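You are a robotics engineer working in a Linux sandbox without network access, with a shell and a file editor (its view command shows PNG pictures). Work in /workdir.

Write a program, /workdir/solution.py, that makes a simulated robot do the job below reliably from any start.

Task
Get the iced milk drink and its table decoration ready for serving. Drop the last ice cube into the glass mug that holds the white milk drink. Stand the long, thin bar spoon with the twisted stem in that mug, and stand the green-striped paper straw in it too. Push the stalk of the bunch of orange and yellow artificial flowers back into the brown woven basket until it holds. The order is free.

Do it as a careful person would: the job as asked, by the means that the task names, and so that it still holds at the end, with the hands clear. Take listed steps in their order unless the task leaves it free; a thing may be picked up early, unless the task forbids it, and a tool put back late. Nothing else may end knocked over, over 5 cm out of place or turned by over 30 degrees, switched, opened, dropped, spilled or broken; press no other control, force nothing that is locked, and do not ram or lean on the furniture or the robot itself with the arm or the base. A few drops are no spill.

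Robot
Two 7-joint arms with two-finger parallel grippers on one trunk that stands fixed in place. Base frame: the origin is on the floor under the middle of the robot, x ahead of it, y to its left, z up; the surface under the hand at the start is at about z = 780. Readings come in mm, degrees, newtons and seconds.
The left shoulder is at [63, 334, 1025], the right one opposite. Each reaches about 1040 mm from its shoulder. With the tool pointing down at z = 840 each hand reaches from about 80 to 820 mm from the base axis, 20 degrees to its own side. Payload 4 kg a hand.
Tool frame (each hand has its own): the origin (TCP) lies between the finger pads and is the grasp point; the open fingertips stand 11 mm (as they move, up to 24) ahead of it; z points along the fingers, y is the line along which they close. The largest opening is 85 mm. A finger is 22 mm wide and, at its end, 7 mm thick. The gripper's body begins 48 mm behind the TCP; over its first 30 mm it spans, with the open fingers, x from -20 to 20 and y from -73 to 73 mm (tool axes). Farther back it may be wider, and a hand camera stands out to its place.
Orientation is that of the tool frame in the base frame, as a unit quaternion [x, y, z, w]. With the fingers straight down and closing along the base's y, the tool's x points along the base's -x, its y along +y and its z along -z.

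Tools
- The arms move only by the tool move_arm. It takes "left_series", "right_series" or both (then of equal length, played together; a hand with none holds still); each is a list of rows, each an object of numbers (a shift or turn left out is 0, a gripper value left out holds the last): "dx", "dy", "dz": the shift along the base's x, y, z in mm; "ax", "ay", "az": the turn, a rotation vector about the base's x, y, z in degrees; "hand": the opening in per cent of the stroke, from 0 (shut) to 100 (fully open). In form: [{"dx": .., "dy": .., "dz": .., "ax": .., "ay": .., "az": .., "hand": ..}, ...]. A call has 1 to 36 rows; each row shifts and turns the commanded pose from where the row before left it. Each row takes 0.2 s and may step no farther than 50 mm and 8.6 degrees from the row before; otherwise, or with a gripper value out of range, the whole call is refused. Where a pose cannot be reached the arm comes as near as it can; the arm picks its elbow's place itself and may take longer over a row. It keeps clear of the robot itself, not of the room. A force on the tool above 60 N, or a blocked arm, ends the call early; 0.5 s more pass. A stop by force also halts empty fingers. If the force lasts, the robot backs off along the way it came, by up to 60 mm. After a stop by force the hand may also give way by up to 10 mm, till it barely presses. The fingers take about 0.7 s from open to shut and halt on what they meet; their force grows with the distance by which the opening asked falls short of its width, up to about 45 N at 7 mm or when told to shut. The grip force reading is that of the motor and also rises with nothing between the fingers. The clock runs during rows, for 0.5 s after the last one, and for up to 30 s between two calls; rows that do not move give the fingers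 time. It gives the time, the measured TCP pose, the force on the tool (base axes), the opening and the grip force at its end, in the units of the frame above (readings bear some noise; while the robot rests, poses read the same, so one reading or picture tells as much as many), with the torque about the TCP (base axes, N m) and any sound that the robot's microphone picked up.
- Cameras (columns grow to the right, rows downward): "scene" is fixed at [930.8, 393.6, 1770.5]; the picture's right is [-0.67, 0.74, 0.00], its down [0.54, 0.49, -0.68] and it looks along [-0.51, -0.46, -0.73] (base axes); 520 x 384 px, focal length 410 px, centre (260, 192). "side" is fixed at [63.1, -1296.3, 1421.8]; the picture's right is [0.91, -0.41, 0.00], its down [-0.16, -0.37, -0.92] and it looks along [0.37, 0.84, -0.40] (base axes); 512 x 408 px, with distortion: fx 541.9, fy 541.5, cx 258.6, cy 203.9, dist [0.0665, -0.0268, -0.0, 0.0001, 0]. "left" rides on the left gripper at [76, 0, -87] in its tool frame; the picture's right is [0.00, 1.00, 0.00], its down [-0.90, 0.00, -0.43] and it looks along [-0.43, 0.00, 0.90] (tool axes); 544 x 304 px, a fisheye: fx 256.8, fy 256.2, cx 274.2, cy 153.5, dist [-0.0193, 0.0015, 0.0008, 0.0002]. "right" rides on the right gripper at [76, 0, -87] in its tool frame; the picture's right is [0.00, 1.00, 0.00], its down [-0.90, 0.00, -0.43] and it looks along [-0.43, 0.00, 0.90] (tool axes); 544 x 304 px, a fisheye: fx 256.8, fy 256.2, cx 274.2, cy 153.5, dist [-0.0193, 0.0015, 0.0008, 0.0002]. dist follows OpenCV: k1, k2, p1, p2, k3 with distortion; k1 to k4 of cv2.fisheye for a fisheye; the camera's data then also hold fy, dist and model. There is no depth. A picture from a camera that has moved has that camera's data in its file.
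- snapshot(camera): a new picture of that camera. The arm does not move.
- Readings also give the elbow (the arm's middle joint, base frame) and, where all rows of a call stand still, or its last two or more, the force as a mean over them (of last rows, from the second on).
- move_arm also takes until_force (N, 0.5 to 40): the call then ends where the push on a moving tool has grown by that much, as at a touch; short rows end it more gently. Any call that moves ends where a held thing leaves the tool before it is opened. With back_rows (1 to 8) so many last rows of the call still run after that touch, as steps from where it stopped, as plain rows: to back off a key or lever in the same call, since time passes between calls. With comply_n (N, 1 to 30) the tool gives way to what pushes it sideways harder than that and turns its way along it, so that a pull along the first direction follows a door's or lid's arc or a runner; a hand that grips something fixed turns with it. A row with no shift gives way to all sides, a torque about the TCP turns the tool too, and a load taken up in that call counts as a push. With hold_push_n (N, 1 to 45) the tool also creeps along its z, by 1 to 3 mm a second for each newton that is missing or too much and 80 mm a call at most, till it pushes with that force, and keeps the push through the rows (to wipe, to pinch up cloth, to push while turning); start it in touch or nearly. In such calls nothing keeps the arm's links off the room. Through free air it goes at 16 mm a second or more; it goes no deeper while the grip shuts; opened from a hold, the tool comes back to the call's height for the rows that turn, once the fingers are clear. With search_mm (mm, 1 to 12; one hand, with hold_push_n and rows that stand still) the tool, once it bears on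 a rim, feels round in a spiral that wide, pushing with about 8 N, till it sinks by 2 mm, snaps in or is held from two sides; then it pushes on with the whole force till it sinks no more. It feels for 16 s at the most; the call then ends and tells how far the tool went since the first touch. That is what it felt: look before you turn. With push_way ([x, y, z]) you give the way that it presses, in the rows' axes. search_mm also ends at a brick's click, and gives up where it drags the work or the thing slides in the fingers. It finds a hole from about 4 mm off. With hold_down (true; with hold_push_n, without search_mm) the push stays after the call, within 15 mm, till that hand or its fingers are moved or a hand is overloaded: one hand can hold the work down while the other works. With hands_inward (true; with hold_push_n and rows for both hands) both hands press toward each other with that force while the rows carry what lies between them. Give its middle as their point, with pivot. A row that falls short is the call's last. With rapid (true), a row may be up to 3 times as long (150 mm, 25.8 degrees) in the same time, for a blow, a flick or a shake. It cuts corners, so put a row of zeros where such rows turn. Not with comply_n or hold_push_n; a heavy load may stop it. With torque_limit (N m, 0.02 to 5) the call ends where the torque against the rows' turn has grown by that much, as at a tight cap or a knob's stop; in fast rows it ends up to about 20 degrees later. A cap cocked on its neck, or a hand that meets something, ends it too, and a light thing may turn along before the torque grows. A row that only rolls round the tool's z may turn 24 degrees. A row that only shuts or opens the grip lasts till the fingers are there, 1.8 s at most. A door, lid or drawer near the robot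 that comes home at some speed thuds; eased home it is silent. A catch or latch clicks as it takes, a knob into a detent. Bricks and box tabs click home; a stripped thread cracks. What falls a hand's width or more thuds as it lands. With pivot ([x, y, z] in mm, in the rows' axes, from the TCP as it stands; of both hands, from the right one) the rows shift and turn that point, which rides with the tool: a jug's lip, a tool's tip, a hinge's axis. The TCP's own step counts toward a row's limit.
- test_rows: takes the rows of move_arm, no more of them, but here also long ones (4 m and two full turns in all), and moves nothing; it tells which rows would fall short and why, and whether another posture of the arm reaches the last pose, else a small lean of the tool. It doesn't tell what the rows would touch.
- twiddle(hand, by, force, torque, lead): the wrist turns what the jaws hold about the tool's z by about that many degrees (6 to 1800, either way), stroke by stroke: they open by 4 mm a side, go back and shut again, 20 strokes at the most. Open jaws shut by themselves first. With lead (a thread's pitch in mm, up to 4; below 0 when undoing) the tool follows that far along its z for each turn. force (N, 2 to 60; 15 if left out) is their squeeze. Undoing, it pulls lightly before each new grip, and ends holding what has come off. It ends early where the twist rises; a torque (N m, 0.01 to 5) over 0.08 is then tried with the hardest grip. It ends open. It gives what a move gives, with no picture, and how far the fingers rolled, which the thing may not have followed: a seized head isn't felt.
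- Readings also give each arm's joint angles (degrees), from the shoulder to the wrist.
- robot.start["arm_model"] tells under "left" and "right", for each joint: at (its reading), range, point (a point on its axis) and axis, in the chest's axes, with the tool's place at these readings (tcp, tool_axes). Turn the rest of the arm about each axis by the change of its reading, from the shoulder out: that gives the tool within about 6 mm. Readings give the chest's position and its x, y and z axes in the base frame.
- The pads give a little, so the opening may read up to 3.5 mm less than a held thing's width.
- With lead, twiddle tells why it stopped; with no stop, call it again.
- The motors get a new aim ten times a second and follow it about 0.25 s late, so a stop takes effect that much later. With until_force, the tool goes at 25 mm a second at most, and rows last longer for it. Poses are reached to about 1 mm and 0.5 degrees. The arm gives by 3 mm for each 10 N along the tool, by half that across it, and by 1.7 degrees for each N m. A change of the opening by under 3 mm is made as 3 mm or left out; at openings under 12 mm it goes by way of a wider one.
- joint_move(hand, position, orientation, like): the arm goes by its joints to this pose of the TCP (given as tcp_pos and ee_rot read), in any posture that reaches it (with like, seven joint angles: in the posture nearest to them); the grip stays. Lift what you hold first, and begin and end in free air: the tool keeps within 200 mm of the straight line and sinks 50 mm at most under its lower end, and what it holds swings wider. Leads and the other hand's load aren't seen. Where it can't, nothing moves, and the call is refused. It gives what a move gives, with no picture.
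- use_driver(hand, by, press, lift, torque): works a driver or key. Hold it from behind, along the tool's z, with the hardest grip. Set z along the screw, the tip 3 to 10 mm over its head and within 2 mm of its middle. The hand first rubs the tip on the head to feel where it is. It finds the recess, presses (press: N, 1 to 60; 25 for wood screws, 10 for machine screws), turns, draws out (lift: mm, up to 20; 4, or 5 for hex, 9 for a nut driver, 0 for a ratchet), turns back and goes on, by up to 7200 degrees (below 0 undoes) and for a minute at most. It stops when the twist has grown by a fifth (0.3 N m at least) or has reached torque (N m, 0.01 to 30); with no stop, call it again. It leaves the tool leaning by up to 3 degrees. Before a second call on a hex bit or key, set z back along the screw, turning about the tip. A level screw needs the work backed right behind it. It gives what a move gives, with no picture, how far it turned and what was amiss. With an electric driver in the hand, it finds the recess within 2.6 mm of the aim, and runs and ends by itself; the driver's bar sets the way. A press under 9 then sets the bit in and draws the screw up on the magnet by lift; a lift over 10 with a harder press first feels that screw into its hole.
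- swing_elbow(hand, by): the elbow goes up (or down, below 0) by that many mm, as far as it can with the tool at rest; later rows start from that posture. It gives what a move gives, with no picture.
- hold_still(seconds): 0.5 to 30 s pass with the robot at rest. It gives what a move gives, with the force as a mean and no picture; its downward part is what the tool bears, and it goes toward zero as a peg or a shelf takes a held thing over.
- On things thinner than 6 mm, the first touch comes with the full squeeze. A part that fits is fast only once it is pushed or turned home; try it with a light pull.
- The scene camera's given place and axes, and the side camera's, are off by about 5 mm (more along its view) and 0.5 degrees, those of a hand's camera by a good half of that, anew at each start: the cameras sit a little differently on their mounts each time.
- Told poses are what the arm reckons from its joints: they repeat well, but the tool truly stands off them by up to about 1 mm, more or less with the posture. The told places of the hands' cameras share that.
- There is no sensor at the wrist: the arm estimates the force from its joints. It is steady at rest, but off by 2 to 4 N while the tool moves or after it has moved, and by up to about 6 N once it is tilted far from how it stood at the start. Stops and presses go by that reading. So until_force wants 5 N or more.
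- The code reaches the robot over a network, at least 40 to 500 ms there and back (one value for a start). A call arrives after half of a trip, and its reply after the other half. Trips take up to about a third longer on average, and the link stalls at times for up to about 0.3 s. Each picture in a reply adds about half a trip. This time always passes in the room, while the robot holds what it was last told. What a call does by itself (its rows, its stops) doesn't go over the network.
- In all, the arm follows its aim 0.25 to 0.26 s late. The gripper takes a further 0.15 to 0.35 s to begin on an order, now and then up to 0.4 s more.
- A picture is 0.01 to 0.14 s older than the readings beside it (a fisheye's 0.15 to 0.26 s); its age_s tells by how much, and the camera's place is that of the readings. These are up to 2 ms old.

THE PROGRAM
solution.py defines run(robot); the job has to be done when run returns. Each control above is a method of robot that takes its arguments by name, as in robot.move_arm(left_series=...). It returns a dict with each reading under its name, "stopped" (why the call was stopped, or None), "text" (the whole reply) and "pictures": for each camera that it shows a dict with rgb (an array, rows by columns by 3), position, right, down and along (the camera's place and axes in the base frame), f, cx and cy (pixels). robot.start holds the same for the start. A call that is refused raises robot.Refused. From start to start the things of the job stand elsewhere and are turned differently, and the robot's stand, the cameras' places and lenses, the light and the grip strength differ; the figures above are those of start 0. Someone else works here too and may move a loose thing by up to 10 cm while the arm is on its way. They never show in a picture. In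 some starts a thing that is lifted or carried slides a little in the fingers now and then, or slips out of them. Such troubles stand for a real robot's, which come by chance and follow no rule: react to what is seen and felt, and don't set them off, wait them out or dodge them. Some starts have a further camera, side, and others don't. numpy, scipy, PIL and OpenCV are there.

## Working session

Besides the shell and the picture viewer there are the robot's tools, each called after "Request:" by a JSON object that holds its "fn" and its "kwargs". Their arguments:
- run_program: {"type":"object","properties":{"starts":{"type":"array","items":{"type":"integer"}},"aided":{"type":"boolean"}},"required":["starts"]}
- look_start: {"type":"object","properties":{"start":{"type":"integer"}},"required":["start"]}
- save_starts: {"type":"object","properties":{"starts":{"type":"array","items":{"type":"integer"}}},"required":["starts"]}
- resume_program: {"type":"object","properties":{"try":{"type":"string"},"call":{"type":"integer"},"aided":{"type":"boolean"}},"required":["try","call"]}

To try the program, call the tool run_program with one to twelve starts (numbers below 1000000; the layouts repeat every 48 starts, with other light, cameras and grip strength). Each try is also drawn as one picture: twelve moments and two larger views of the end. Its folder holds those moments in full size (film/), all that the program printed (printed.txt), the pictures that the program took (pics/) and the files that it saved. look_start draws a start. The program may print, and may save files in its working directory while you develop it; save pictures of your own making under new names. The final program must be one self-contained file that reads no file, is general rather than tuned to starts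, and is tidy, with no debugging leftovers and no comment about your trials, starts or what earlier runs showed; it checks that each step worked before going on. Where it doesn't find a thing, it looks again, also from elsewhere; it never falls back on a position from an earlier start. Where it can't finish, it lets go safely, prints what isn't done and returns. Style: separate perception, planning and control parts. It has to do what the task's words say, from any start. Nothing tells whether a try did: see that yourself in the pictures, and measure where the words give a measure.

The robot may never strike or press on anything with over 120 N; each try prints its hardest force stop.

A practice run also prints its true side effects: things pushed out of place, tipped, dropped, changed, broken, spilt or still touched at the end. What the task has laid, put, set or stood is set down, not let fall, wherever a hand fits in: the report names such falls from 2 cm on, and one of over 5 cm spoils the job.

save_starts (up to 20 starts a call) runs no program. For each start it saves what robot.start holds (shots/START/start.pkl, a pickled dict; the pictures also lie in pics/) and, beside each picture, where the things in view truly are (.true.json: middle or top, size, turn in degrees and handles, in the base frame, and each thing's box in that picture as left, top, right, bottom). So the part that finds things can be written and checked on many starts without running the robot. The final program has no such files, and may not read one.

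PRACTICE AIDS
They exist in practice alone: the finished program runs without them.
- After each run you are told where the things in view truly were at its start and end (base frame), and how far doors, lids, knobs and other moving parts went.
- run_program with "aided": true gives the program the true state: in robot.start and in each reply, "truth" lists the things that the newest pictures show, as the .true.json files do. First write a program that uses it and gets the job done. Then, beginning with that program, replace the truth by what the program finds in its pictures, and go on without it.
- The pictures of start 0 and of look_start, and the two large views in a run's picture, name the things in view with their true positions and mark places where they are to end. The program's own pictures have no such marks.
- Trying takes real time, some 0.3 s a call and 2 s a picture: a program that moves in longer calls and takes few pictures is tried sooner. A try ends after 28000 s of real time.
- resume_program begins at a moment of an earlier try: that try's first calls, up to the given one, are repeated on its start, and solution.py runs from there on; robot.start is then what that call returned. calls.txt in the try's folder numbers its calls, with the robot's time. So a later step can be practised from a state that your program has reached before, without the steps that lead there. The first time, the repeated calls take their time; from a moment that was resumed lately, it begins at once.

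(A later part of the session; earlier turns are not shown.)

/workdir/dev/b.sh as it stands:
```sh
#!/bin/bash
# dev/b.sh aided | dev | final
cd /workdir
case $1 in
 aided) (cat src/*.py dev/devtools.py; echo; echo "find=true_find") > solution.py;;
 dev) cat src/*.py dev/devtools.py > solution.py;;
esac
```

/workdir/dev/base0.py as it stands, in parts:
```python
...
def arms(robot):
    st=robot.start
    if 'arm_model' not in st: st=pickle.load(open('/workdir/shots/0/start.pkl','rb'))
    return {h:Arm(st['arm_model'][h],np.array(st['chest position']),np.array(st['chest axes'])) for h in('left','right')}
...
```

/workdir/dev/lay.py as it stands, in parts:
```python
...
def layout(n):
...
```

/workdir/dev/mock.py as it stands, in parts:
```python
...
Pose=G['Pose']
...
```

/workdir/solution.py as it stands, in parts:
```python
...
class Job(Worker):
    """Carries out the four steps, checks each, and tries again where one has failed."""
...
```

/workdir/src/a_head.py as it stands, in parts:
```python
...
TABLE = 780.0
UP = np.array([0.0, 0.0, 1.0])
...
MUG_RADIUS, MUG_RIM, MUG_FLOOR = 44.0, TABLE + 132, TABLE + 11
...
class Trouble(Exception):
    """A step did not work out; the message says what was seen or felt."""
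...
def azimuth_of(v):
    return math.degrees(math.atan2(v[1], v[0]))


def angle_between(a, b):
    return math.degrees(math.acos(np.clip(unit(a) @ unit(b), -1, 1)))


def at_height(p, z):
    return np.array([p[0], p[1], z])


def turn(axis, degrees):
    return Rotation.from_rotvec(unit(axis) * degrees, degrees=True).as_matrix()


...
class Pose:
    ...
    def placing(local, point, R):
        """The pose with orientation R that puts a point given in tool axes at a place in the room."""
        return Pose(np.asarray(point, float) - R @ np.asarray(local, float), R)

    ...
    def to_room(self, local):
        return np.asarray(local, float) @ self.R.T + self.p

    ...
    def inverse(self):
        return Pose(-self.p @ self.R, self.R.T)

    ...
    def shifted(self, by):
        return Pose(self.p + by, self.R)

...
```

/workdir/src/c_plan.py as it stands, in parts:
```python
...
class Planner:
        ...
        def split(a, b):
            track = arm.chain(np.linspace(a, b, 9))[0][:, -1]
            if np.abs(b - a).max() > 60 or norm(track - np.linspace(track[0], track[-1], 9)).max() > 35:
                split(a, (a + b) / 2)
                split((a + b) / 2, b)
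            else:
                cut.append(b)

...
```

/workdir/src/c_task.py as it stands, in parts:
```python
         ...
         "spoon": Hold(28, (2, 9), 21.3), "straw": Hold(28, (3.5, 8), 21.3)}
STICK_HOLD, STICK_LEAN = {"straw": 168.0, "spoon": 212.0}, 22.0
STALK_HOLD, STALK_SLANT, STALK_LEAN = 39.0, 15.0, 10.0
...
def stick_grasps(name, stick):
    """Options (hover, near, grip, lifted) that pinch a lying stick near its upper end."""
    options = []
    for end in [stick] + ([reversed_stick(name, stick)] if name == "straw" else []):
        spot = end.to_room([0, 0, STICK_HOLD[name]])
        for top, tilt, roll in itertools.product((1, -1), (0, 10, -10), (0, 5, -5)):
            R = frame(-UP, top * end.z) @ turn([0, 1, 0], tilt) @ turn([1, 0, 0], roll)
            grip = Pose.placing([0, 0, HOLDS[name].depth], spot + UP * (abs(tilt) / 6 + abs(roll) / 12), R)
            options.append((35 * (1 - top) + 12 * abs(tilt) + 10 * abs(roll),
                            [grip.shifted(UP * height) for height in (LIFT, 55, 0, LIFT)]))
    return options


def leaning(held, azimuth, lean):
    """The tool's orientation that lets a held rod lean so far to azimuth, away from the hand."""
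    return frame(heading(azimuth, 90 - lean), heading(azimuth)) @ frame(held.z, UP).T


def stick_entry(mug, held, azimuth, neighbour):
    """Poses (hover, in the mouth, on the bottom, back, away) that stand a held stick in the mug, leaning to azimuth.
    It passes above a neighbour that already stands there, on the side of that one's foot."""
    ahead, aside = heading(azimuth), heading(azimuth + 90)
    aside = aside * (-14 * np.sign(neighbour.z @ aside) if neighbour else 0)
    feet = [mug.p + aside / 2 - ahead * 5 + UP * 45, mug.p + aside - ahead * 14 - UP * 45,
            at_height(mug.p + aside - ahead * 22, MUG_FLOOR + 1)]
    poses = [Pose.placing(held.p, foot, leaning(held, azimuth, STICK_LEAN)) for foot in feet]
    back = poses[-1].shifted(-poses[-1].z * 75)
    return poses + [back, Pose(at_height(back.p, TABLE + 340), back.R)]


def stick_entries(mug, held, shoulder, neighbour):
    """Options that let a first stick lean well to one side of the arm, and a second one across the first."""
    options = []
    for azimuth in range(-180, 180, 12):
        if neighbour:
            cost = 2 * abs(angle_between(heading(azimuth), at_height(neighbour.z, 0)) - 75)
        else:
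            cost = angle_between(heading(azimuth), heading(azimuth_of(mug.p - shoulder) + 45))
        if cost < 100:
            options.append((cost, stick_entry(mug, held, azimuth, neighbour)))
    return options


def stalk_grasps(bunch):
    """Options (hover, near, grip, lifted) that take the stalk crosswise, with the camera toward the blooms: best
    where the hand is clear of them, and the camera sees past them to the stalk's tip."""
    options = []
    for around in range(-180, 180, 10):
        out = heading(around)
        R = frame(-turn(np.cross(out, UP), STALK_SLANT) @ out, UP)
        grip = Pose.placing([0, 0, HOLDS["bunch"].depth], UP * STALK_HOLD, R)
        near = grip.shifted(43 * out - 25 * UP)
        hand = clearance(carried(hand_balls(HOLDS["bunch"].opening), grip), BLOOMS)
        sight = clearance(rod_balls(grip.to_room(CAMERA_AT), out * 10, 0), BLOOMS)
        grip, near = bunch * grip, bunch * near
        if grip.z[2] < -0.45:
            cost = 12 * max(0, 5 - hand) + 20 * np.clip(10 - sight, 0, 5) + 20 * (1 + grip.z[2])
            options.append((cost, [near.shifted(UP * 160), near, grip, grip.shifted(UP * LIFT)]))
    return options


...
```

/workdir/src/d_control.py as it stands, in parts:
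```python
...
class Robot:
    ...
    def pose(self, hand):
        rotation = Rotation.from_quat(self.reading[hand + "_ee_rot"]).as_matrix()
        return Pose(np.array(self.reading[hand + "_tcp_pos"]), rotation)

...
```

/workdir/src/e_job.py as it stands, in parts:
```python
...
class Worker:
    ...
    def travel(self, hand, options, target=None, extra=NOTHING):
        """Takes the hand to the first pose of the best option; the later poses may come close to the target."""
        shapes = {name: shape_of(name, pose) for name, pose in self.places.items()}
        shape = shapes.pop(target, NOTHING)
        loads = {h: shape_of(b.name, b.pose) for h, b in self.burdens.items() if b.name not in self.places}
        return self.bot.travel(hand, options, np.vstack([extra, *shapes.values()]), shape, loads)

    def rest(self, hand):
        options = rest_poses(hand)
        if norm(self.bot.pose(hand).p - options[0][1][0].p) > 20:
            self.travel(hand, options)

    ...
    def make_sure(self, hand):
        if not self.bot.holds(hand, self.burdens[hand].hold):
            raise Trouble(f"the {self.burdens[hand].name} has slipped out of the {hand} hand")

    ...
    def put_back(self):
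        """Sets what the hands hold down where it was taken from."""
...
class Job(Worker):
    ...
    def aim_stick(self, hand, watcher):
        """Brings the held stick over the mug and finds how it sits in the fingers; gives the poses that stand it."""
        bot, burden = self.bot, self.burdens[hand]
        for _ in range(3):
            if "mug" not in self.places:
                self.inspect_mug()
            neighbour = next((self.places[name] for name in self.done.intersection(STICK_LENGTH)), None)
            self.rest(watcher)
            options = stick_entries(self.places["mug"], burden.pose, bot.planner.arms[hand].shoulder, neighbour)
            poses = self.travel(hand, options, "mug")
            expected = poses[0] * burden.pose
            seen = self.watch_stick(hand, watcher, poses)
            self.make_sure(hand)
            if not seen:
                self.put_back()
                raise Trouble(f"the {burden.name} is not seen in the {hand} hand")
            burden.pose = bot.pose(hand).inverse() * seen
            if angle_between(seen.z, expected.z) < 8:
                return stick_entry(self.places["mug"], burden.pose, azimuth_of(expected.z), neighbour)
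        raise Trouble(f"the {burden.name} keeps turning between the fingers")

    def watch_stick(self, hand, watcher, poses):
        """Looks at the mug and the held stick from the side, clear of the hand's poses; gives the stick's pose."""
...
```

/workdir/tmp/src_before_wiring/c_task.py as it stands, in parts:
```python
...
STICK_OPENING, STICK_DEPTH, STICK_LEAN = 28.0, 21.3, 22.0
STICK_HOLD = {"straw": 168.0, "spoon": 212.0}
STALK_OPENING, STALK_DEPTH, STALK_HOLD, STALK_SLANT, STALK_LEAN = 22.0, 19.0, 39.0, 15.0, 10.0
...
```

```bash
cd /workdir && cat dev/devtools.py dev/mock.py dev/mockall.sh dev/load.py dev/showlog.py dev/tr.py; ls dev runs | head -150
```

```text
import pickle, time, os
LOG=[]; TRACE=open('trace.txt','w') if not os.getcwd().endswith('workdir') else open('/dev/null','w')
def trace(*a):
    if a and isinstance(a[-1],dict) and 'clock' in a[-1]:
        r=a[-1]; h=a[1]
        extra=[l for l in r['text'].split('\n') if not l.startswith(('left_','right_','chest','clock','left joints','right joints'))]
        print(f"[{r['clock']:.1f}]",*[x for x in a[:-1] if x not in ('',{})],'p',r[h+'_tcp_pos'],'q',[round(x) for x in r[h+'_joint angles']],'F',r[h+'_wrist_force'],'w',r[h+'_width'],r[h+'_grip_force'],*extra,file=TRACE)
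    else: print('   ',*a,file=TRACE)
    TRACE.flush()
def truth(r):
    T={}
    for x in r.get('truth',[]):
        if 'centre' in x: T[x['name']]=x
        else: T[x['name']+'_top']=x
    return T
def record(bot,view,reply,hand,tag):
    view.truth=truth(reply); bot.last=view; trace('view',len(LOG),hand,tag)
    LOG.append(dict(tag=tag,hand=hand,picture=reply['pictures'][hand],tool=(view.tool.p,view.tool.R),opening=view.opening,truth=view.truth,mount=bot.mounting[hand].error.copy(),
       reading={k:v for k,v in bot.reading.items() if k not in ('text','truth','pictures')}))
def save_log(): pickle.dump(LOG,open('log.pkl','wb'))
def variant():
    n=int(open('/workdir/tmp/variant').read()); open('/workdir/tmp/variant','w').write(str(n+1)); return n
NAMES={'ice':'ice cube','mug':'glass mug_top','basket':'woven flower basket','bunch':'artificial flower bunch','straw':'paper straw','spoon':'bar spoon','bowl':'glass ice bowl'}
FC=np.array([11.2,10.8,75.])
def flower_near(t,guess):
    """pose of the bunch that agrees with centre, yaw, tilt, nearest to the guess"""
    def pose(x): return Rotation.from_rotvec(x).as_matrix()@guess.R
    def res(x):
        R=pose(x); ax=R@turn(UP,102.5)[:,0]
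        return np.r_[(azimuth_of(ax)-t['yaw']+180)%360-180,angle_between(R[:,2],UP)-t['tilt'],np.degrees(x)*.2]
    R=pose(optimize.least_squares(res,np.zeros(3)+1e-4).x)
    return Pose(np.array(t['centre'])-R@FC,R)
def flower_rest(t):
    c=np.array(t['centre']); best=None
    for up in np.arange(-180,180,1.):
        a=heading(0,90-t['tilt']); u0=unit(UP-a*(UP@a)); u=turn(a,-up)@u0; F=np.column_stack([u,np.cross(a,u),a])
        x=turn(a,102.5)@u; y=np.cross(a,x); ext=(133*abs(x[2])+173*abs(y[2])+150*a[2])/2
        e=abs(784+(F@FC)[2]-c[2])+0.3*abs(ext-(t['foot_top_z'][1]-c[2]))+(0 if -70<up<15 else .7)
        if best is None or e<best[0]: best=(e,up,turn(UP,t['yaw']-azimuth_of(x))@F)
    return Pose(c-best[2]@FC,best[2])
def true_pose(name,T,near=None):
    t=T.get(NAMES[name])
    if t is None: return None
    if name=='mug': return Pose(at_height(t['top'],MUG_RIM))
    c=np.array(t['centre'],float)
    if name=='basket': return Pose(at_height(c,FOAM_LEVEL))
    if name=='bowl': return Pose(at_height(c,BOWL_RIM))
    if name=='ice':
        y=t['yaw']
        if near is not None: y0=azimuth_of(near.R[:,0]); y=y0+(y-y0+45)%90-45
        return Pose(c,turn(UP,y))
    if name=='bunch':
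        if c[2]>875 and near is not None: return flower_near(t,near)
        return flower_rest(t)
    d=-heading(t['yaw'])
    if name=='straw' and near is not None and d@near.z<0: d=-d
    return Pose(at_height(c,783)-d*STICK_LENGTH[name]/2,frame(d,UP))
def true_find(name,views,near):
    for v in views[::-1]:
        p=true_pose(name,v.truth,near)
        if p is not None: return p
    if name=='mug' and near is not None: print('mug not in truth'); return near
def judged(name,views,found):
    fits=getattr(best_fit,'fits',[]); s=' '.join('%.2f'%f[0] for f in fits[:6]); e=''
    t=next((v.truth[NAMES[name]] for v in views[::-1] if NAMES[name] in getattr(v,'truth',{})),None)
    if t is not None:
        c=np.array(t['top'] if name=='mug' else t['centre'],float)
        if found: e=(found.to_room(FC) if name=='bunch' else middle_of(name,found))-c; e='err '+str(np.round(e[:2] if name in('mug','basket') else e,1))+(' BIG' if norm(e[:2])>7 else '')
        else: e='true '+str(c)
    trace('FOUND' if found else 'NOTFOUND',name,found and np.round(middle_of(name,found)),e,'scores',s)
    if LOG: LOG[-1].setdefault('found',[]).append((name,len(views),found and (found.p,found.R)))
"""ideal kinematic stand-in, to catch planner failures before a real try:  python dev/mock.py START.."""
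import sys,pickle,json,runpy,os,copy,time
import numpy as np
from scipy.spatial.transform import Rotation
exec(open('/workdir/dev/lay.py').read())
os.chdir('/workdir/tmp')
G={}; exec(compile(open('/workdir/solution.py').read(),'solution.py','exec'),G)
S=type('S',(),{})()
Pose=G['Pose']
def finder(name):
    def f(views,around,expected):
        if expected: return expected
        p=G['true_pose'](name,S.T)
        if name=='ice':
            out=-np.array([28,-21,0.]); p=Pose(p.p,max([p.R@G['turn'](G['UP'],a) for a in range(0,360,90)],key=lambda R:R[:,0]@out))
        return p
    return f
for n in G['FINDERS']: G['FINDERS'][n]=finder(n)
def view(s,hand,tag=''):
    S.tag=tag; v=type('V',(),{})(); v.tool=s.pose(hand); v.eye=Pose(v.tool.to_room(G['CAMERA_AT'])); return v
G['Robot'].view=view
def standing(name,views,mug,e):
    az=G['azimuth_of'](e.z); z=G['heading'](az,61); return Pose(G['at_height'](mug.p-G['heading'](az)*28,791),G['frame'](z,G['UP']))
COST=[]
def trace(*a):
    if a[0]=='ranked' and a[3]: S.last=a[3][0]
G.update(calibrate=lambda v:0,judged=lambda *a:0,save_log=lambda:0,floating_ice=lambda *a:True,held_stick=lambda n,v,e,h:e,standing_stick=standing,
         sits_as_before=lambda *a:True,hole_in_slit=lambda v,e:e,trace=trace)
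G['print']=lambda *a,**k:None if 'ready' in a[0] else print('\n   ',*a,'after',S.tag,end=' ')
ot=G['Worker'].travel
def travel(s,hand,options,target=None,**k):
    r=ot(s,hand,options,target,**k)
    if target: print(f"{target[:3]}{S.last[1]}"+(f"@{G['azimuth_of'](r[0].z):.0f}" if target=='mug' and len(r)>2 else ''),end=' ')
    return r
G['Worker'].travel=travel
class Mock:
    class Refused(Exception): pass
    def __init__(s,n):
        s.start=pickle.load(open(f'/workdir/shots/{n}/start.pkl','rb')); T=layout(n)
        T.setdefault('glass mug_top',{'name':'glass mug','top':T['glass mug']['centre']}); S.T=T
        s.start['text']='heard: snap'; s.start['stopped']=None
        s.pl=G['Planner'](s.start); s.r=dict(s.start); s.calls=0
    def put(s,h,q):
        s.calls+=1
        P=s.pl.arms[h].pose(q); s.r=dict(s.r); s.r[h+'_joint angles']=list(q); s.r[h+'_tcp_pos']=list(P.p); s.r[h+'_ee_rot']=list(Rotation.from_matrix(P.R).as_quat()); return s.r
    def move_arm(s,left_series=None,right_series=None,**k):
        for h,rows in (('left',left_series),('right',right_series)):
            if not rows: continue
            q=np.array([s.r[h+'_joint angles']]); P=s.pl.arms[h].pose(q[0]); p,R=P.p,P.R; short=0
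            for r in rows:
                p=p+[r.get(k,0) for k in ('dx','dy','dz')]; R=Rotation.from_rotvec([r.get(k,0) for k in ('ax','ay','az')],degrees=True).as_matrix()@R
                q,ok=s.pl.arms[h].solve(p[None],R[None],q,5,0); short+=not ok[0]
                if 'hand' in r:
                    s.r[h+'_width']={'ice':25,'bunch':8.5 if h=='left' else 20,'spoon':4}[S.tag.split()[-1]] if r['hand']==0 else max(5.4,r['hand']*.85); s.r[h+'_grip_force']=5
            if short: print('[short',h,short,'after',S.tag+']',end=' ')
            s.put(h,q[0])
        return s.r
    def joint_move(s,hand,position,orientation,like): return s.put(hand,np.array(like))
    def hold_still(s,seconds): return s.r
for n in sys.argv[1:]:
    m=Mock(int(n)); print('s'+n,end=' '); G['Job'].ATTEMPTS=1; G['run'](m); print(flush=True)
cd /workdir; export OMP_NUM_THREADS=1 OPENBLAS_NUM_THREADS=1; (python dev/mock.py $(seq 0 23) > tmp/a.txt 2>&1 & python dev/mock.py $(seq 24 47) > tmp/b.txt 2>&1; wait); cat tmp/a.txt tmp/b.txt
import glob,sys
sys.path.insert(0,'/workdir/dev')
for f in sorted(glob.glob('/workdir/src/*.py')): exec(compile(open(f).read(),f,'exec'))
exec(open('/workdir/dev/devtools.py').read())
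np.set_printoptions(precision=3,suppress=True,linewidth=200)
def start(n): return pickle.load(open(f'/workdir/shots/{n}/start.pkl','rb'))

from mont import mont
RUNS=sorted(glob.glob('/workdir/runs/046_*')+glob.glob('/workdir/runs/047_*'))
def views_of(d,cal=True):
    out=[]; M={h:Mounting() for h in HANDS}
    for k,e in enumerate(pickle.load(open(d+'/log.pkl','rb'))):
        v=View(e['picture'],Pose(*e['tool']),e['opening'],M[e['hand']])
        v.tag,v.hand,v.truth,v.k,v.reading=e['tag'],e['hand'],e['truth'],k,e['reading']; out.append(v)
    if cal:
        f=d+'/cal.pkl'
        if not os.path.exists(f):
            for h in HANDS: calibrate([v for v in out if v.hand==h and v.tag=='survey'][:4])
            pickle.dump({h:(M[h].error,M[h].cast) for h in HANDS},open(f,'wb'))
        for h,(e,c) in pickle.load(open(f,'rb')).items(): M[h].error,M[h].cast=e,c
    return out
def show(ims,cols,scale=1,lab=None):
    if os.path.exists('/workdir/tmp/m.png'): os.remove('/workdir/tmp/m.png')
    mont([np.ascontiguousarray(i if i.ndim==3 else np.dstack([i]*3)).astype(np.uint8) for i in ims],'/workdir/tmp/m.png',cols,scale,lab)
"""showlog.py RUN 'tag,tag|idx' cols scale [gamma]"""
import pickle,sys,glob
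sys.path.insert(0,'dev')
from mont import mont
import numpy as np
ims=[];lab=[]
for run in sys.argv[1].split(','):
    d=sorted(glob.glob(f'runs/{run}'))[0]; L=pickle.load(open(d+'/log.pkl','rb'))
    g=float(sys.argv[5]) if len(sys.argv)>5 else 1
    for k,e in enumerate(L):
        if any((t.isdigit() and int(t)==k) or (not t.isdigit() and t in e['tag']) for t in sys.argv[2].split(',')):
            ims.append(((e['picture']['rgb']/255.)**g*255).astype(np.uint8)); lab.append(f"{d[5:]} {k} {e['hand']} {e['tag']}")
mont(ims,'tmp/m.png',int(sys.argv[3]),float(sys.argv[4]),lab)
"""tr.py RUN names [from to]: truth per view"""
import pickle,sys,glob
d=sorted(glob.glob(f'runs/{sys.argv[1]}'))[0]; L=pickle.load(open(d+'/log.pkl','rb'))
a,b=(int(sys.argv[3]),int(sys.argv[4])) if len(sys.argv)>3 else (0,999)
last={}
for k,e in list(enumerate(L))[a:b]:
    out=[]
    for n,t in e['truth'].items():
        if any(x in n for x in sys.argv[2].split(',')) and 'centre' in t:
            s=f"{[int(x) for x in t['centre']]} y{int(t.get('yaw',0))} t{t.get('tilt')}"
            if last.get(n)!=s: out.append(n.split()[-1]+' '+s)
            last[n]=s
    if out: print(k,e['hand'],e['tag'],*out)
dev:
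b.sh
base0.py
bdata.py
bfit.py
bshow.py
btrain.py
cam.py
devtools.py
e1.py
e10.py
e11.py
e12.py
e13.py
e14.py
e15.py
e16.py
e17.py
e18.py
e19.py
e2.py
e20.py
e3.py
e4.py
e5.py
e6.py
e7.py
e8.py
e9.py
ev.py
evall.sh
evb.py
evh.py
evs.py
fl.py
hull.py
hull2.py
kin.py
lay.py
load.py
mock.py
mockall.sh
mont.py
scan.py
showlog.py
summ.py
t1.py
t10.py
t2.py
t3.py
t4.py
t5.py
t6.py
t7.py
t8.py
t9.py
tr.py
why.py

runs:
004_start0
005_start0
006_start0
007_start0
008_start0
009_start0
010_start0
011_start0
012_start0
012_start1
012_start2
012_start3
012_start4
013_start0
014_start0
015_start0
015_start1
015_start2
015_start3
015_start4
016_start2
017_start1
018_start1
019_start1
020_start1
021_start1
022_start1
023_start1
024_start1
025_start1
025_start13
026_start0
027_start1
028_start1
029_start1
030_start1
031_start1
032_start1
033_start1
034_start1
035_start1
036_start1
037_start1
038_start1
039_start1
040_start1
041_start1
042_start1
043_start1
044_start1
045_start1
046_start13
046_start2
047_start100
047_start101
047_start102
047_start103
047_start104
047_start105
047_start106
047_start107
047_start108
047_start109
047_start110
047_start111
048_start101
048_start103
049_start100
049_start101
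049_start102
049_start103
```

```bash
cd /workdir && sed -i 's/heading(azimuth_of(mug.p - shoulder) + 45))/heading(azimuth_of(mug.p - shoulder) + 82))/' src/c_task.py && dev/b.sh dev && time bash dev/mockall.sh
```

```text
s0 ice91 mug16 bun28 bas18 bun54 spo44 mug29@120 str11 mug169@84 
s1 ice43 mug12 bun68 bas55 bun14 spo61 mug30@132 str8 mug115@84 
s2 ice66 mug9 bun121 bas109 bun141 spo21 mug25@120 str28 mug95@60 
s3 ice100 mug12 bun73 bas19 bun57 spo75 mug19@132 str21 mug170@96 
s4 ice98 mug10 bun113 bas18 bun89 spo33 mug17@132 str12 mug133@84 
s5 ice46 mug15 bun28 bas27 bun16 spo30 mug19@120 str33 mug159@84 
s6 ice63 mug10 bun112 bas18 bun90 spo48 mug23@132 str32 mug118@84 
s7 ice47 mug20 bun42 bas20 bun12 spo85 mug31@132 str26 mug144@96 
s8 ice68 mug23 bun47 bas19 bun29 spo73 mug35@132 str38 mug155@96 
s9 ice126 mug16 bun140 bas45 bun119 spo12 mug26@132 str23 mug103@72 
s10 ice109 mug17 bun125 bas17 bun84 spo21 mug31@120 str23 mug143@72 
s11 ice106 mug10 bun113 bas18 bun77 spo62 mug37@144 str16 mug90@84 
s12 ice80 mug20 bun41 bas18 bun47 spo145 mug43@132 str11 mug143@84 
s13 ice82 mug12 bun8 bas17 bun78 spo57 mug54@120 str11 mug84@48 
s14 ice52 mug13 bun70 bas18 bun80 spo42 mug40@144 str12 mug105@84 
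s15 ice73 mug17 bun113 bas20 bun35 spo45 mug36@132 str33 mug114@84 
s16 ice46 mug21 bun52 bas20 bun14 spo152 mug25@132 str20 mug176@96 
s17 ice110 mug9 bun75 bas18 bun69 spo65 mug33@108 str13 mug119@60 
s18 ice138 mug22 bun9 bas17 bun81 spo18 mug29@120 str17 mug64@48 
s19 ice54 mug13 bun75 bas94 bun39 spo21 mug27@120 str7 mug123@72 
s20 ice135 mug10 bun144 bas39 bun110 spo21 mug36@120 str14 mug105@60 
s21 ice100 mug9 bun65 bas19 bun48 spo25 mug30@132 str10 mug85@72 
s22 ice99 mug15 bun117 bas18 bun89 spo53 mug40@120 str32 mug207@84 
s23 ice54 mug13 bun67 bas37 bun33 spo32 mug30@120 str72 mug153@72 
s24 ice127 mug14 bun71 bas18 bun92 spo16 mug33@132 str17 mug81@72 
s25 ice54 mug15 bun68 bas19 bun41 spo119 mug33@132 str8 mug131@84 
s26 ice75 mug20 bun41 bas18 bun35 spo40 mug26@132 str38 mug134@84 
s27 ice42 mug14 bun55 bas47 bun13 spo49 mug15@120 str56 mug153@84 
s28 ice86 mug13 bun68 bas18 bun75 spo21 mug35@132 str13 mug125@84 
s29 ice43 mug14 bun69 bas21 bun13 spo57 mug31@132 str24 mug146@84 
s30 ice42 mug9 bun50 bas49 bun12 spo46 mug20@120 str78 mug107@60 
s31 ice89 mug9 bun71 bas18 bun75 spo19 mug32@120 str15 mug107@60 
s32 ice69 mug19 bun44 bas18 bun46 spo48 mug34@144 str21 mug111@84 
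s33 ice91 mug14 bun100 bas16 bun73 spo18 mug49@132 str12 mug110@84 
s34 ice81 mug15 bun75 bas30 bun56 spo41 mug15@120 str57 mug116@72 
s35 ice126 mug16 bun75 bas19 bun56 spo18 mug36@120 str48 mug129@72 
s36 ice52 mug16 bun48 bas18 bun34 spo26 mug24@120 str47 mug166@84 
s37 ice63 mug19 bun28 bas26 bun22 spo42 mug17@120 str84 mug134@72 
s38 ice107 mug10 bun144 bas26 bun105 spo14 mug27@132 str31 mug88@72 
s39 ice103 mug19 bun125 bas18 bun54 spo35 mug33@108 str147 mug187@72 
s40 ice60 mug14 bun41 bas19 bun44 spo66 mug30@132 str33 mug124@84 
s41 ice88 mug10 bun71 bas18 bun63 spo11 mug28@132 str16 mug84@72 
s42 ice54 mug12 bun71 bas57 bun25 spo12 mug22@120 str17 mug113@48 
s43 ice68 mug10 bun71 bas17 bun73 spo15 mug39@132 str16 mug86@72 
s44 ice118 mug10 bun106 bas16 bun81 spo31 mug44@108 str21 mug115@48 
s45 ice67 mug12 bun119 bas100 bun124 spo17 mug35@132 str22 mug107@72 
s46 ice44 mug17 bun28 bas18 bun23 spo15 mug15@132 str28 mug184@96 
s47 ice42 mug9 bun62 bas93 bun14 
    spoon: the right arm finds no way to where it is needed after inspect str19 mug28@132 
    Not done: stand the bar spoon in the mug after inspect 
real	3m39.381s
user	7m8.166s
sys	0m2.994s
```

```bash
cd /workdir && sed -i 's/heading(azimuth_of(mug.p - shoulder) + 82))/heading(azimuth_of(mug.p - shoulder) + 10))/' src/c_task.py && dev/b.sh dev && time bash dev/mockall.sh | sed -E 's/ice.*spo/spo/' | paste - - 
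```

```text
s0 spo44 mug74@96 str19 mug139@132 	s1 spo61 mug43@84 str15 mug90@144 
s2 spo21 mug35@60 str27 mug75@-12 	s3 spo75 mug57@108 str21 mug134@156 
s4 spo33 mug46@96 str14 mug111@144 	s5 spo30 mug47@84 str47 mug108@144 
s6 spo48 mug44@84 str27 mug104@144 	s7 spo85 mug63@96 str83 mug156@144 
s8 spo73 mug80@108 str57 mug177@144 	s9 spo12 mug40@84 str19 mug85@12 
s10 spo21 mug60@72 str29 mug93@-12 	s11 spo62 mug38@84 str11 mug95@144 
s12 spo145 mug66@96 str30 mug153@144 	s13 spo57 mug32@60 str11 mug89@132 
s14 spo42 mug60@96 str10 mug125@144 	s15 spo45 mug42@84 str21 mug93@144 
s16 spo152 mug55@108 str19 mug140@156 	s17 spo65 mug39@60 str18 mug66@-12 
s18 spo18 mug29@48 str13 mug56@120 	s19 spo21 mug53@72 str11 mug89@132 
s20 spo21 mug41@60 str17 mug64@-12 	s21 spo25 mug32@72 str8 mug78@0 
s22 spo53 mug87@96 str33 mug157@144 	s23 spo32 mug56@72 str56 mug111@132 
s24 spo16 mug37@72 str10 mug62@0 	s25 spo119 mug62@96 str9 mug122@144 
s26 spo40 mug67@84 str37 mug92@144 	s27 spo49 mug47@84 str49 mug130@132 
s28 spo21 mug64@84 str11 mug100@144 	s29 spo57 mug64@96 str24 mug122@144 
s30 spo46 mug29@60 str66 mug65@-12 	s31 spo19 mug38@72 str14 mug76@0 
s32 spo48 mug54@96 str12 mug144@144 	s33 spo18 mug53@84 str12 mug112@0 
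s34 spo41 mug41@72 str53 mug75@0 	s35 spo18 mug61@84 str51 mug104@0 
s36 spo26 mug51@96 str51 mug121@144 	s37 spo42 mug51@84 str85 mug123@132 
s38 spo14 mug29@72 str28 mug71@0 	s39 spo35 mug69@84 str144 mug160@132 
s40 spo66 mug39@84 str53 mug117@144 	s41 spo11 mug31@72 str13 mug73@0 
s42 spo12 mug33@72 str62 mug89@0 	s43 spo15 mug30@72 str15 mug81@0 
s44 spo31 mug46@60 str42 mug61@-12 	s45 spo17 mug45@72 str21 mug72@144 
s46 spo15 mug58@108 str28 mug139@156 	s47 ice42 mug9 bun62 bas93 bun14 
    spoon: the right arm finds no way to where it is needed after inspect str19 mug62@96 	    Not done: stand the bar spoon in the mug after inspect 
real	4m9.308s
user	8m0.405s
sys	0m3.891s
```

```bash
cd /workdir && cat dev/lay.py; python - <<'E'
exec(open('dev/lay.py').read())
for n in range(48):
    T=layout(n)
    print(n,*[f"{k.split()[-1]}{[int(x) for x in t['centre'][:2]]}{int(t.get('yaw',0))}" for k,t in T.items() if 'centre' in t])
E
```

```text
import json,pickle
def layout(n):
    T={}
    for c in ('scene','side','left','right'):
        for x in json.load(open(f'/workdir/shots/{n}/pics/000_{c}.true.json'))['things']:
            T.setdefault(x['name']+('' if 'centre' in x else '_top'),x)
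    if 'ice cube' in T: o=np.array(T['ice cube']['centre'])-[772,-374,796]
    elif 'clear plastic tub' in T: o=np.array(T['clear plastic tub']['centre'])-[650,0,812]
    else: o=np.array(T['artificial flower bunch']['centre'])-[428,204,836]
    T.setdefault('ice cube',{'name':'ice cube','centre':list(o+[772,-374,796]),'yaw':143})
    T.setdefault('artificial flower bunch',{'name':'artificial flower bunch','centre':list(o+[428,204,836]),'yaw':-138,'tilt':55,'foot_top_z':[715,957]})
    T.setdefault('clear plastic tub',{'name':'clear plastic tub','centre':list(o+[650,0,812]),'yaw':-88})
    return TTraceback (most recent call last):
  File "<stdin>", line 3, in <module>
  File "<string>", line 7, in layout
NameError: name 'np' is not defined. Did you mean: 'n'?
```

```bash
cd /workdir && cat > dev/feet.py <<'E'
"""feet.py RUNGLOB: where the sticks' feet are in the mug at the last view"""
import pickle,sys,glob,numpy as np
for d in sorted(glob.glob('runs/'+sys.argv[1])):
    try: L=pickle.load(open(d+'/log.pkl','rb'))
    except Exception as e: continue
    T={}
    for e in L: T.update(e['truth'])
    if 'glass mug_top' not in T: continue
    m=np.array(T['glass mug_top']['top'][:2]); out=[]
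    for n,l in (('bar spoon',290),('paper straw',197)):
        t=T.get(n)
        if not t or t['centre'][2]<830: out.append(n[-5:]+' -'); continue
        c=np.array(t['centre']); r=np.radians(t['tilt']); y=np.radians(t['yaw']); h=np.array([np.cos(y),np.sin(y)])
        if h@(c[:2]-m)<0: h=-h
        f=c-l/2*np.r_[h*np.cos(r),np.sin(r)]
        out.append(f"{n[-5:]} az{np.degrees(np.arctan2(h[1],h[0])):.0f} t{t['tilt']} cz{c[2]:.0f} foot {np.round(f-np.r_[m,791]).astype(int)}")
    i=T.get('ice cube'); out.append('ice '+str(np.round(np.array(i['centre'])-np.r_[m,791]).astype(int)) if i else '')
    print(d[5:],*out,sep=' | ')
E
python dev/feet.py '04[6-9]*'
```

```text
046_start13 | spoon az56 t61 cz916 foot [-15 -25  -2] | straw az51 t67 cz881 foot [-28  -3  -1] | ice [-21  -9  49]
046_start2 | spoon az80 t62 cz917 foot [ -2 -28  -2] | straw az66 t63 cz902 foot [-27  -9  23] | ice [-15 -17  45]
047_start100 | spoon - | straw - | ice [ 0 -8 44]
047_start101 | spoon az15 t61 cz917 foot [-28 -11  -1] | straw az118 t61 cz878 foot [ 19 -23   1] | ice [-8 15 44]
047_start102 | spoon az22 t61 cz916 foot [-28 -10  -2] | straw - | ice [  7 -17  43]
047_start103 | spoon az86 t61 cz916 foot [ -1 -30  -2] | straw - | ice [-14   7  44]
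047_start104 | spoon az156 t61 cz917 foot [ 27 -13  -1] | straw az85 t73 cz893 foot [-13  -4   8] | ice [-23   8  43]
047_start105 | spoon az-16 t61 cz917 foot [-29   7  -1] | straw - | ice [ 14 -13  44]
047_start106 | spoon - | straw - | ice [-12  -7  44]
047_start107 | spoon az30 t60 cz916 foot [-28 -15  -1] | straw - | ice [16 13 44]
047_start108 | spoon az22 t61 cz917 foot [-26 -15  -1] | straw az117 t62 cz878 foot [ 16 -23   0] | ice [-3 19 44]
047_start109 | spoon az20 t61 cz917 foot [-27 -14  -1] | straw az116 t77 cz877 foot [  8  -1 -10] | ice [-9 16 44]
047_start110 | spoon az36 t61 cz917 foot [-24 -18  -1] | straw az124 t57 cz897 foot [ 29 -15  23] | ice [-17  18  43]
047_start111 | spoon az42 t61 cz917 foot [-21 -21  -1] | straw az128 t66 cz879 foot [ 22 -11  -2] | ice [-17   8  44]
049_start100 | spoon az-154 t104 cz917 foot [-69 -34 -15] | straw az128 t66 cz879 foot [ 24 -11  -2] | ice [-14  14  44]
049_start101 | spoon az82 t61 cz916 foot [ -2 -30  -2] | straw - | ice [-11  14  44]
049_start102 | spoon az105 t65 cz917 foot [  9 -19  -5] | straw az25 t57 cz901 foot [-21 -18  27] | ice [-21  12  43]
049_start103 | spoon az97 t61 cz917 foot [  3 -30  -1] | straw az132 t61 cz884 foot [  9 -30   7] | ice [-17   9  44]
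```

```bash
cd /workdir && python - <<'E'
import re
p='src/c_task.py'; s=open(p).read()
a=s.index('def stick_entry('); b=s.index('def stalk_grasps(')
s=s[:a]+'''def stick_entries(name, held, shoulder, mug, neighbour):
    """Options (hover, in the mouth, on the bottom, back, away) that stand a held stick in the mug, leaning away from
    the hand. The spoon goes in the middle; the straw goes beside it and leans the same way, so they do not cross."""
    lean, behind, asides = {"spoon": (22, 22, (0,)), "straw": (17, 15, (20, -20))}[name]
    best = azimuth_of(neighbour.z) if neighbour else azimuth_of(mug.p - shoulder) + 45
    options = []
    for extra, aside in itertools.product(range(-96, 97, 12), asides):
        spots = [(-5, 0.8 * aside, 45), (3 - behind, aside, -60), (-behind, aside, MUG_FLOOR + 1 - MUG_RIM)]
        feet = Pose(mug.p, turn(UP, best + extra)).to_room(spots)
        poses = [Pose.placing(held.p, foot, leaning(held, best + extra, lean)) for foot in feet]
        back = poses[-1].shifted(-poses[-1].z * 75)
        options.append((abs(extra) * (3 if neighbour else 1), poses + [back, Pose(at_height(back.p, TABLE + 340), back.R)]))
    return options


'''+s[b:]
s=s.replace('STICK_HOLD, STICK_LEAN = {"straw": 168.0, "spoon": 212.0}, 22.0','STICK_HOLD = {"straw": 168.0, "spoon": 212.0}')
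open(p,'w').write(s)
p='src/e_job.py'; s=open(p).read()
a=s.index('            neighbour = next((self.places[name]'); b=s.index('        raise Trouble(f"the {burden.name} keeps turning')
s=s[:a]+'''            mug, held, shoulder = self.places["mug"], burden.pose, bot.planner.arms[hand].shoulder
            neighbour = self.places["spoon"] if "spoon" in self.done else None
            self.rest(watcher)
            poses = self.travel(hand, stick_entries(burden.name, held, shoulder, mug, neighbour), "mug")
            seen = self.watch_stick(hand, watcher, poses)
            self.make_sure(hand)
            if not seen:
                self.put_back()
                raise Trouble(f"the {burden.name} is not seen in the {hand} hand")
            burden.pose = bot.pose(hand).inverse() * seen
            if angle_between(burden.pose.z, held.z) < 8:
                return [(pose * held * burden.pose.inverse()).shifted(self.places["mug"].p - mug.p) for pose in poses]
'''+s[b:]
open(p,'w').write(s)
E
dev/b.sh dev && time bash dev/mockall.sh | sed -E 's/ice.*spo/spo/' | paste - - - ; python - <<'E'
import numpy as np
exec(open('/workdir/dev/lay.py').read())
for n in (0,12,16,25,39,47):
    T=layout(n)
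    print(n,*[f"{k.split()[-1]}{[int(x) for x in t['centre'][:2]]}{int(t.get('yaw',0))}" for k,t in T.items() if 'centre' in t])
E
```

```text
s0 spo44 mug44@97 str33 mug87@97 	s1 spo61 mug25@98 str6 mug87@98 	s2 spo21 mug14@81 str26 mug90@81 
s3 spo75 mug25@111 str20 mug75@111 	s4 spo33 mug13@98 str14 mug78@98 	s5 spo30 mug13@88 str37 mug80@88 
s6 spo48 mug13@93 str27 mug93@93 	s7 spo85 mug30@96 str25 mug77@96 	s8 spo73 mug41@105 str45 mug94@105 
s9 spo12 mug12@91 str19 mug81@91 	s10 spo21 mug18@79 str16 mug93@79 	s11 spo62 mug27@104 str11 mug89@104 
s12 spo145 mug28@96 str9 mug90@96 	s13 spo57 mug35@92 str11 mug74@92 	s14 spo42 mug27@102 str10 mug75@102 
s15 spo45 mug26@100 str29 mug75@100 	s16 spo152 mug14@103 str19 mug99@103 	s17 spo65 mug17@74 str20 mug91@74 
s18 spo18 mug22@89 str15 mug76@89 	s19 spo21 mug26@83 str31 mug85@83 	s20 spo21 mug26@88 str18 mug76@88 
s21 spo25 mug19@95 str28 mug87@95 	s22 spo53 mug46@99 str29 mug96@99 	s23 spo32 mug25@87 str47 mug88@87 
s24 spo16 mug24@92 str15 mug79@92 	s25 spo119 mug28@96 str8 mug92@96 	s26 spo40 mug17@91 str40 mug85@91 
s27 spo49 mug13@85 str49 mug91@85 	s28 spo21 mug28@95 str11 mug78@95 	s29 spo57 mug27@96 str11 mug86@96 
s30 spo46 mug14@85 str81 mug92@85 	s31 spo19 mug17@86 str16 mug77@86 	s32 spo48 mug29@103 str24 mug80@103 
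s33 spo18 mug32@95 str26 mug74@95 	s34 spo41 mug14@84 str55 mug78@84 	s35 spo18 mug27@85 str50 mug75@85 
s36 spo26 mug12@92 str46 mug76@92 	s37 spo42 mug14@81 str85 mug94@81 	s38 spo14 mug12@92 str29 mug95@92 
s39 spo35 mug38@75 str151 mug130@87 	s40 spo66 mug16@97 str31 mug102@97 	s41 spo11 mug13@91 str13 mug77@91 
s42 spo12 mug13@90 str17 mug78@90 	s43 spo15 mug14@90 str18 mug77@90 	s44 spo31 mug31@75 str19 mug85@75 
s45 spo17 mug25@100 str18 mug79@100 	s46 spo15 mug24@110 str28 mug96@110 	s47 ice42 mug9 bun62 bas93 bun14 
    spoon: the right arm finds no way to where it is needed after inspect str19 mug27@95 	    Not done: stand the bar spoon in the mug after inspect 	
0 cube[772, -374]143 mug[364, -48]153 spoon[327, -378]113 straw[485, -302]-46 basket[783, -237]39 bunch[428, 204]-138 tub[650, 0]-88 jelly[649, 0]0
12 cube[772, -324]143 mug[379, 24]-47 spoon[282, -324]84 straw[501, -254]-40 basket[695, -193]-94 bunch[428, 254]-138 tub[650, 50]-88
16 cube[772, -324]143 mug[308, 85]92 spoon[283, -369]-92 straw[409, -345]134 basket[581, -185]-2 bunch[428, 254]-138 tub[650, 50]-88 jelly[649, 50]0
25 cube[822, -324]143 mug[360, 76]168 spoon[437, -73]152 straw[470, -269]-51 basket[664, -163]13 bunch[478, 254]-138 tub[700, 50]-88
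39 cube[872, -324]143 mug[420, -94]103 spoon[408, -354]62 straw[545, -162]-65 basket[719, -183]-138 bunch[528, 254]-138 tub[750, 50]-88
47 cube[772, -274]143 mug[382, 91]111 spoon[359, -195]-103 straw[445, -345]85 basket[523, -142]21 bunch[428, 304]-138 tub[650, 100]-88
real	4m11.084s
user	8m6.975s
sys	0m4.110s
```

```bash
cd /workdir && sed -i 's/itertools.product((1, -1), (0, 10, -10), (0, 5, -5))/itertools.product((1, -1), (0, 10, -10), (0, 5, -5, 10, -10))/; s/(abs(tilt) \/ 6 + abs(roll) \/ 12)/(abs(tilt) \/ 6 + roll ** 2 \/ 60)/' src/c_task.py && dev/b.sh dev && python dev/mock.py 47 39 && cat >> solution.py <<'E'
Job.STEPS={k:Job.STEPS[k] for k in ('ice','spoon','straw','bunch')}
E
time bash dev/mockall.sh | sed -E 's/ice.*spo/spo/' | paste - - ; dev/b.sh dev
```

```text
s47 ice42 mug9 bun62 bas93 bun14 spo191 mug17@95 str30 mug86@95 
s39 ice103 mug19 bun125 bas18 bun54 spo35 mug38@75 str137 mug107@75 
s0 spo39 mug33@85 str6 mug84@85 bun28 bas18 bun60 	s1 spo67 mug25@98 str6 mug87@98 bun71 bas65 bun20 
s2 spo11 mug13@81 str28 mug88@81 bun134 bas205 	    bunch: the right arm finds no way to where it is needed after handover 
    Not done: push the flowers into the basket after put back 	s3 spo69 mug25@111 str21 mug77@111 bun73 bas19 bun57 
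s4 spo12 mug13@98 str12 mug81@98 bun116 bas18 bun90 	s5 spo29 mug13@88 str41 mug81@88 bun27 bas75 bun19 
s6 spo42 mug13@93 str27 mug92@93 bun130 bas18 bun94 	s7 spo92 mug26@96 str46 mug86@96 bun48 bas20 bun15 
s8 spo72 mug41@105 str62 mug96@105 bun52 bas19 bun31 	s9 spo19 mug12@91 str19 mug82@91 bun146 bas129 bun129 
s10 spo24 mug12@79 str19 mug93@79 bun127 bas17 bun67 	s11 spo64 mug29@104 str20 mug77@104 bun120 bas39 bun80 
s12 spo118 mug26@96 str15 mug89@96 bun44 bas19 bun40 	s13 spo41 mug24@92 str12 mug76@92 bun69 bas35 bun52 
s14 spo42 mug25@102 str13 mug77@102 bun77 bas95 bun99 	s15 spo36 mug27@100 str9 mug96@100 bun118 bas25 bun30 
s16 spo148 mug14@103 str20 mug92@103 bun45 bas20 bun21 	s17 spo64 mug14@74 str18 mug88@74 bun75 bas97 bun57 
s18 spo15 mug22@89 str15 mug77@89 bun153 bas20 bun90 	s19 spo23 mug25@83 str14 mug75@83 bun75 bas168 bun30 
s20 spo29 mug25@88 str16 mug86@88 bun154 bas112 	    bunch: the right arm finds no way to where it is needed after handover 
    Not done: push the flowers into the basket after put back 	s21 spo24 mug21@95 str10 mug76@95 bun71 bas45 bun50 
s22 spo58 mug40@99 str27 mug99@99 bun119 bas18 bun90 	s23 spo6 mug25@87 str30 mug91@87 bun71 bas105 bun35 
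s24 spo8 mug25@92 str13 mug78@92 bun76 bas41 bun75 	s25 spo27 mug24@96 str9 mug78@96 bun72 bas20 bun24 
s26 spo36 mug18@91 str37 mug89@91 bun41 bas19 bun32 	s27 spo49 mug12@85 str31 mug87@85 bun55 bas111 bun30 
s28 spo27 mug26@95 str10 mug87@95 bun74 bas33 bun81 	s29 spo67 mug30@96 str11 mug77@96 bun76 bas35 bun20 
s30 spo42 mug14@85 str36 mug79@85 bun104 bas55 bun12 	s31 spo31 mug20@86 str14 mug80@86 bun82 bas73 bun93 
s32 spo27 mug27@103 str12 mug79@103 bun43 bas27 bun48 	s33 spo7 mug26@95 str13 mug77@95 bun100 bas23 bun46 
s34 spo56 mug16@84 str32 mug88@84 bun75 bas105 bun22 	s35 spo11 mug29@85 str51 mug78@85 bun75 bas96 bun33 
s36 spo31 mug12@92 str43 mug77@92 bun58 bas19 bun32 	s37 spo35 mug15@81 str35 mug89@81 bun27 bas115 bun27 
s38 spo8 mug12@92 str33 mug87@92 bun145 bas89 bun119 	s39 spo19 mug43@87 str66 mug93@87 bun136 bas19 bun41 
s40 spo70 mug24@97 str14 mug79@97 bun45 bas28 bun23 	s41 spo12 mug13@91 str15 mug79@91 bun76 bas31 bun63 
s42 spo22 mug13@90 str38 mug90@90 bun91 bas65 bun25 	s43 spo16 mug15@90 str19 mug80@90 bun66 bas43 bun77 
s44 spo14 mug28@75 str63 mug101@75 bun106 bas144 bun104 	s45 spo24 mug26@100 str19 mug82@100 bun123 bas129 bun141 
s46 spo17 mug24@110 str21 mug77@110 bun26 bas18 bun22 	s47 spo47 mug15@95 str26 mug87@95 bun66 bas115 bun16 
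real	3m58.551s
user	7m47.268s
sys	0m4.184s
```

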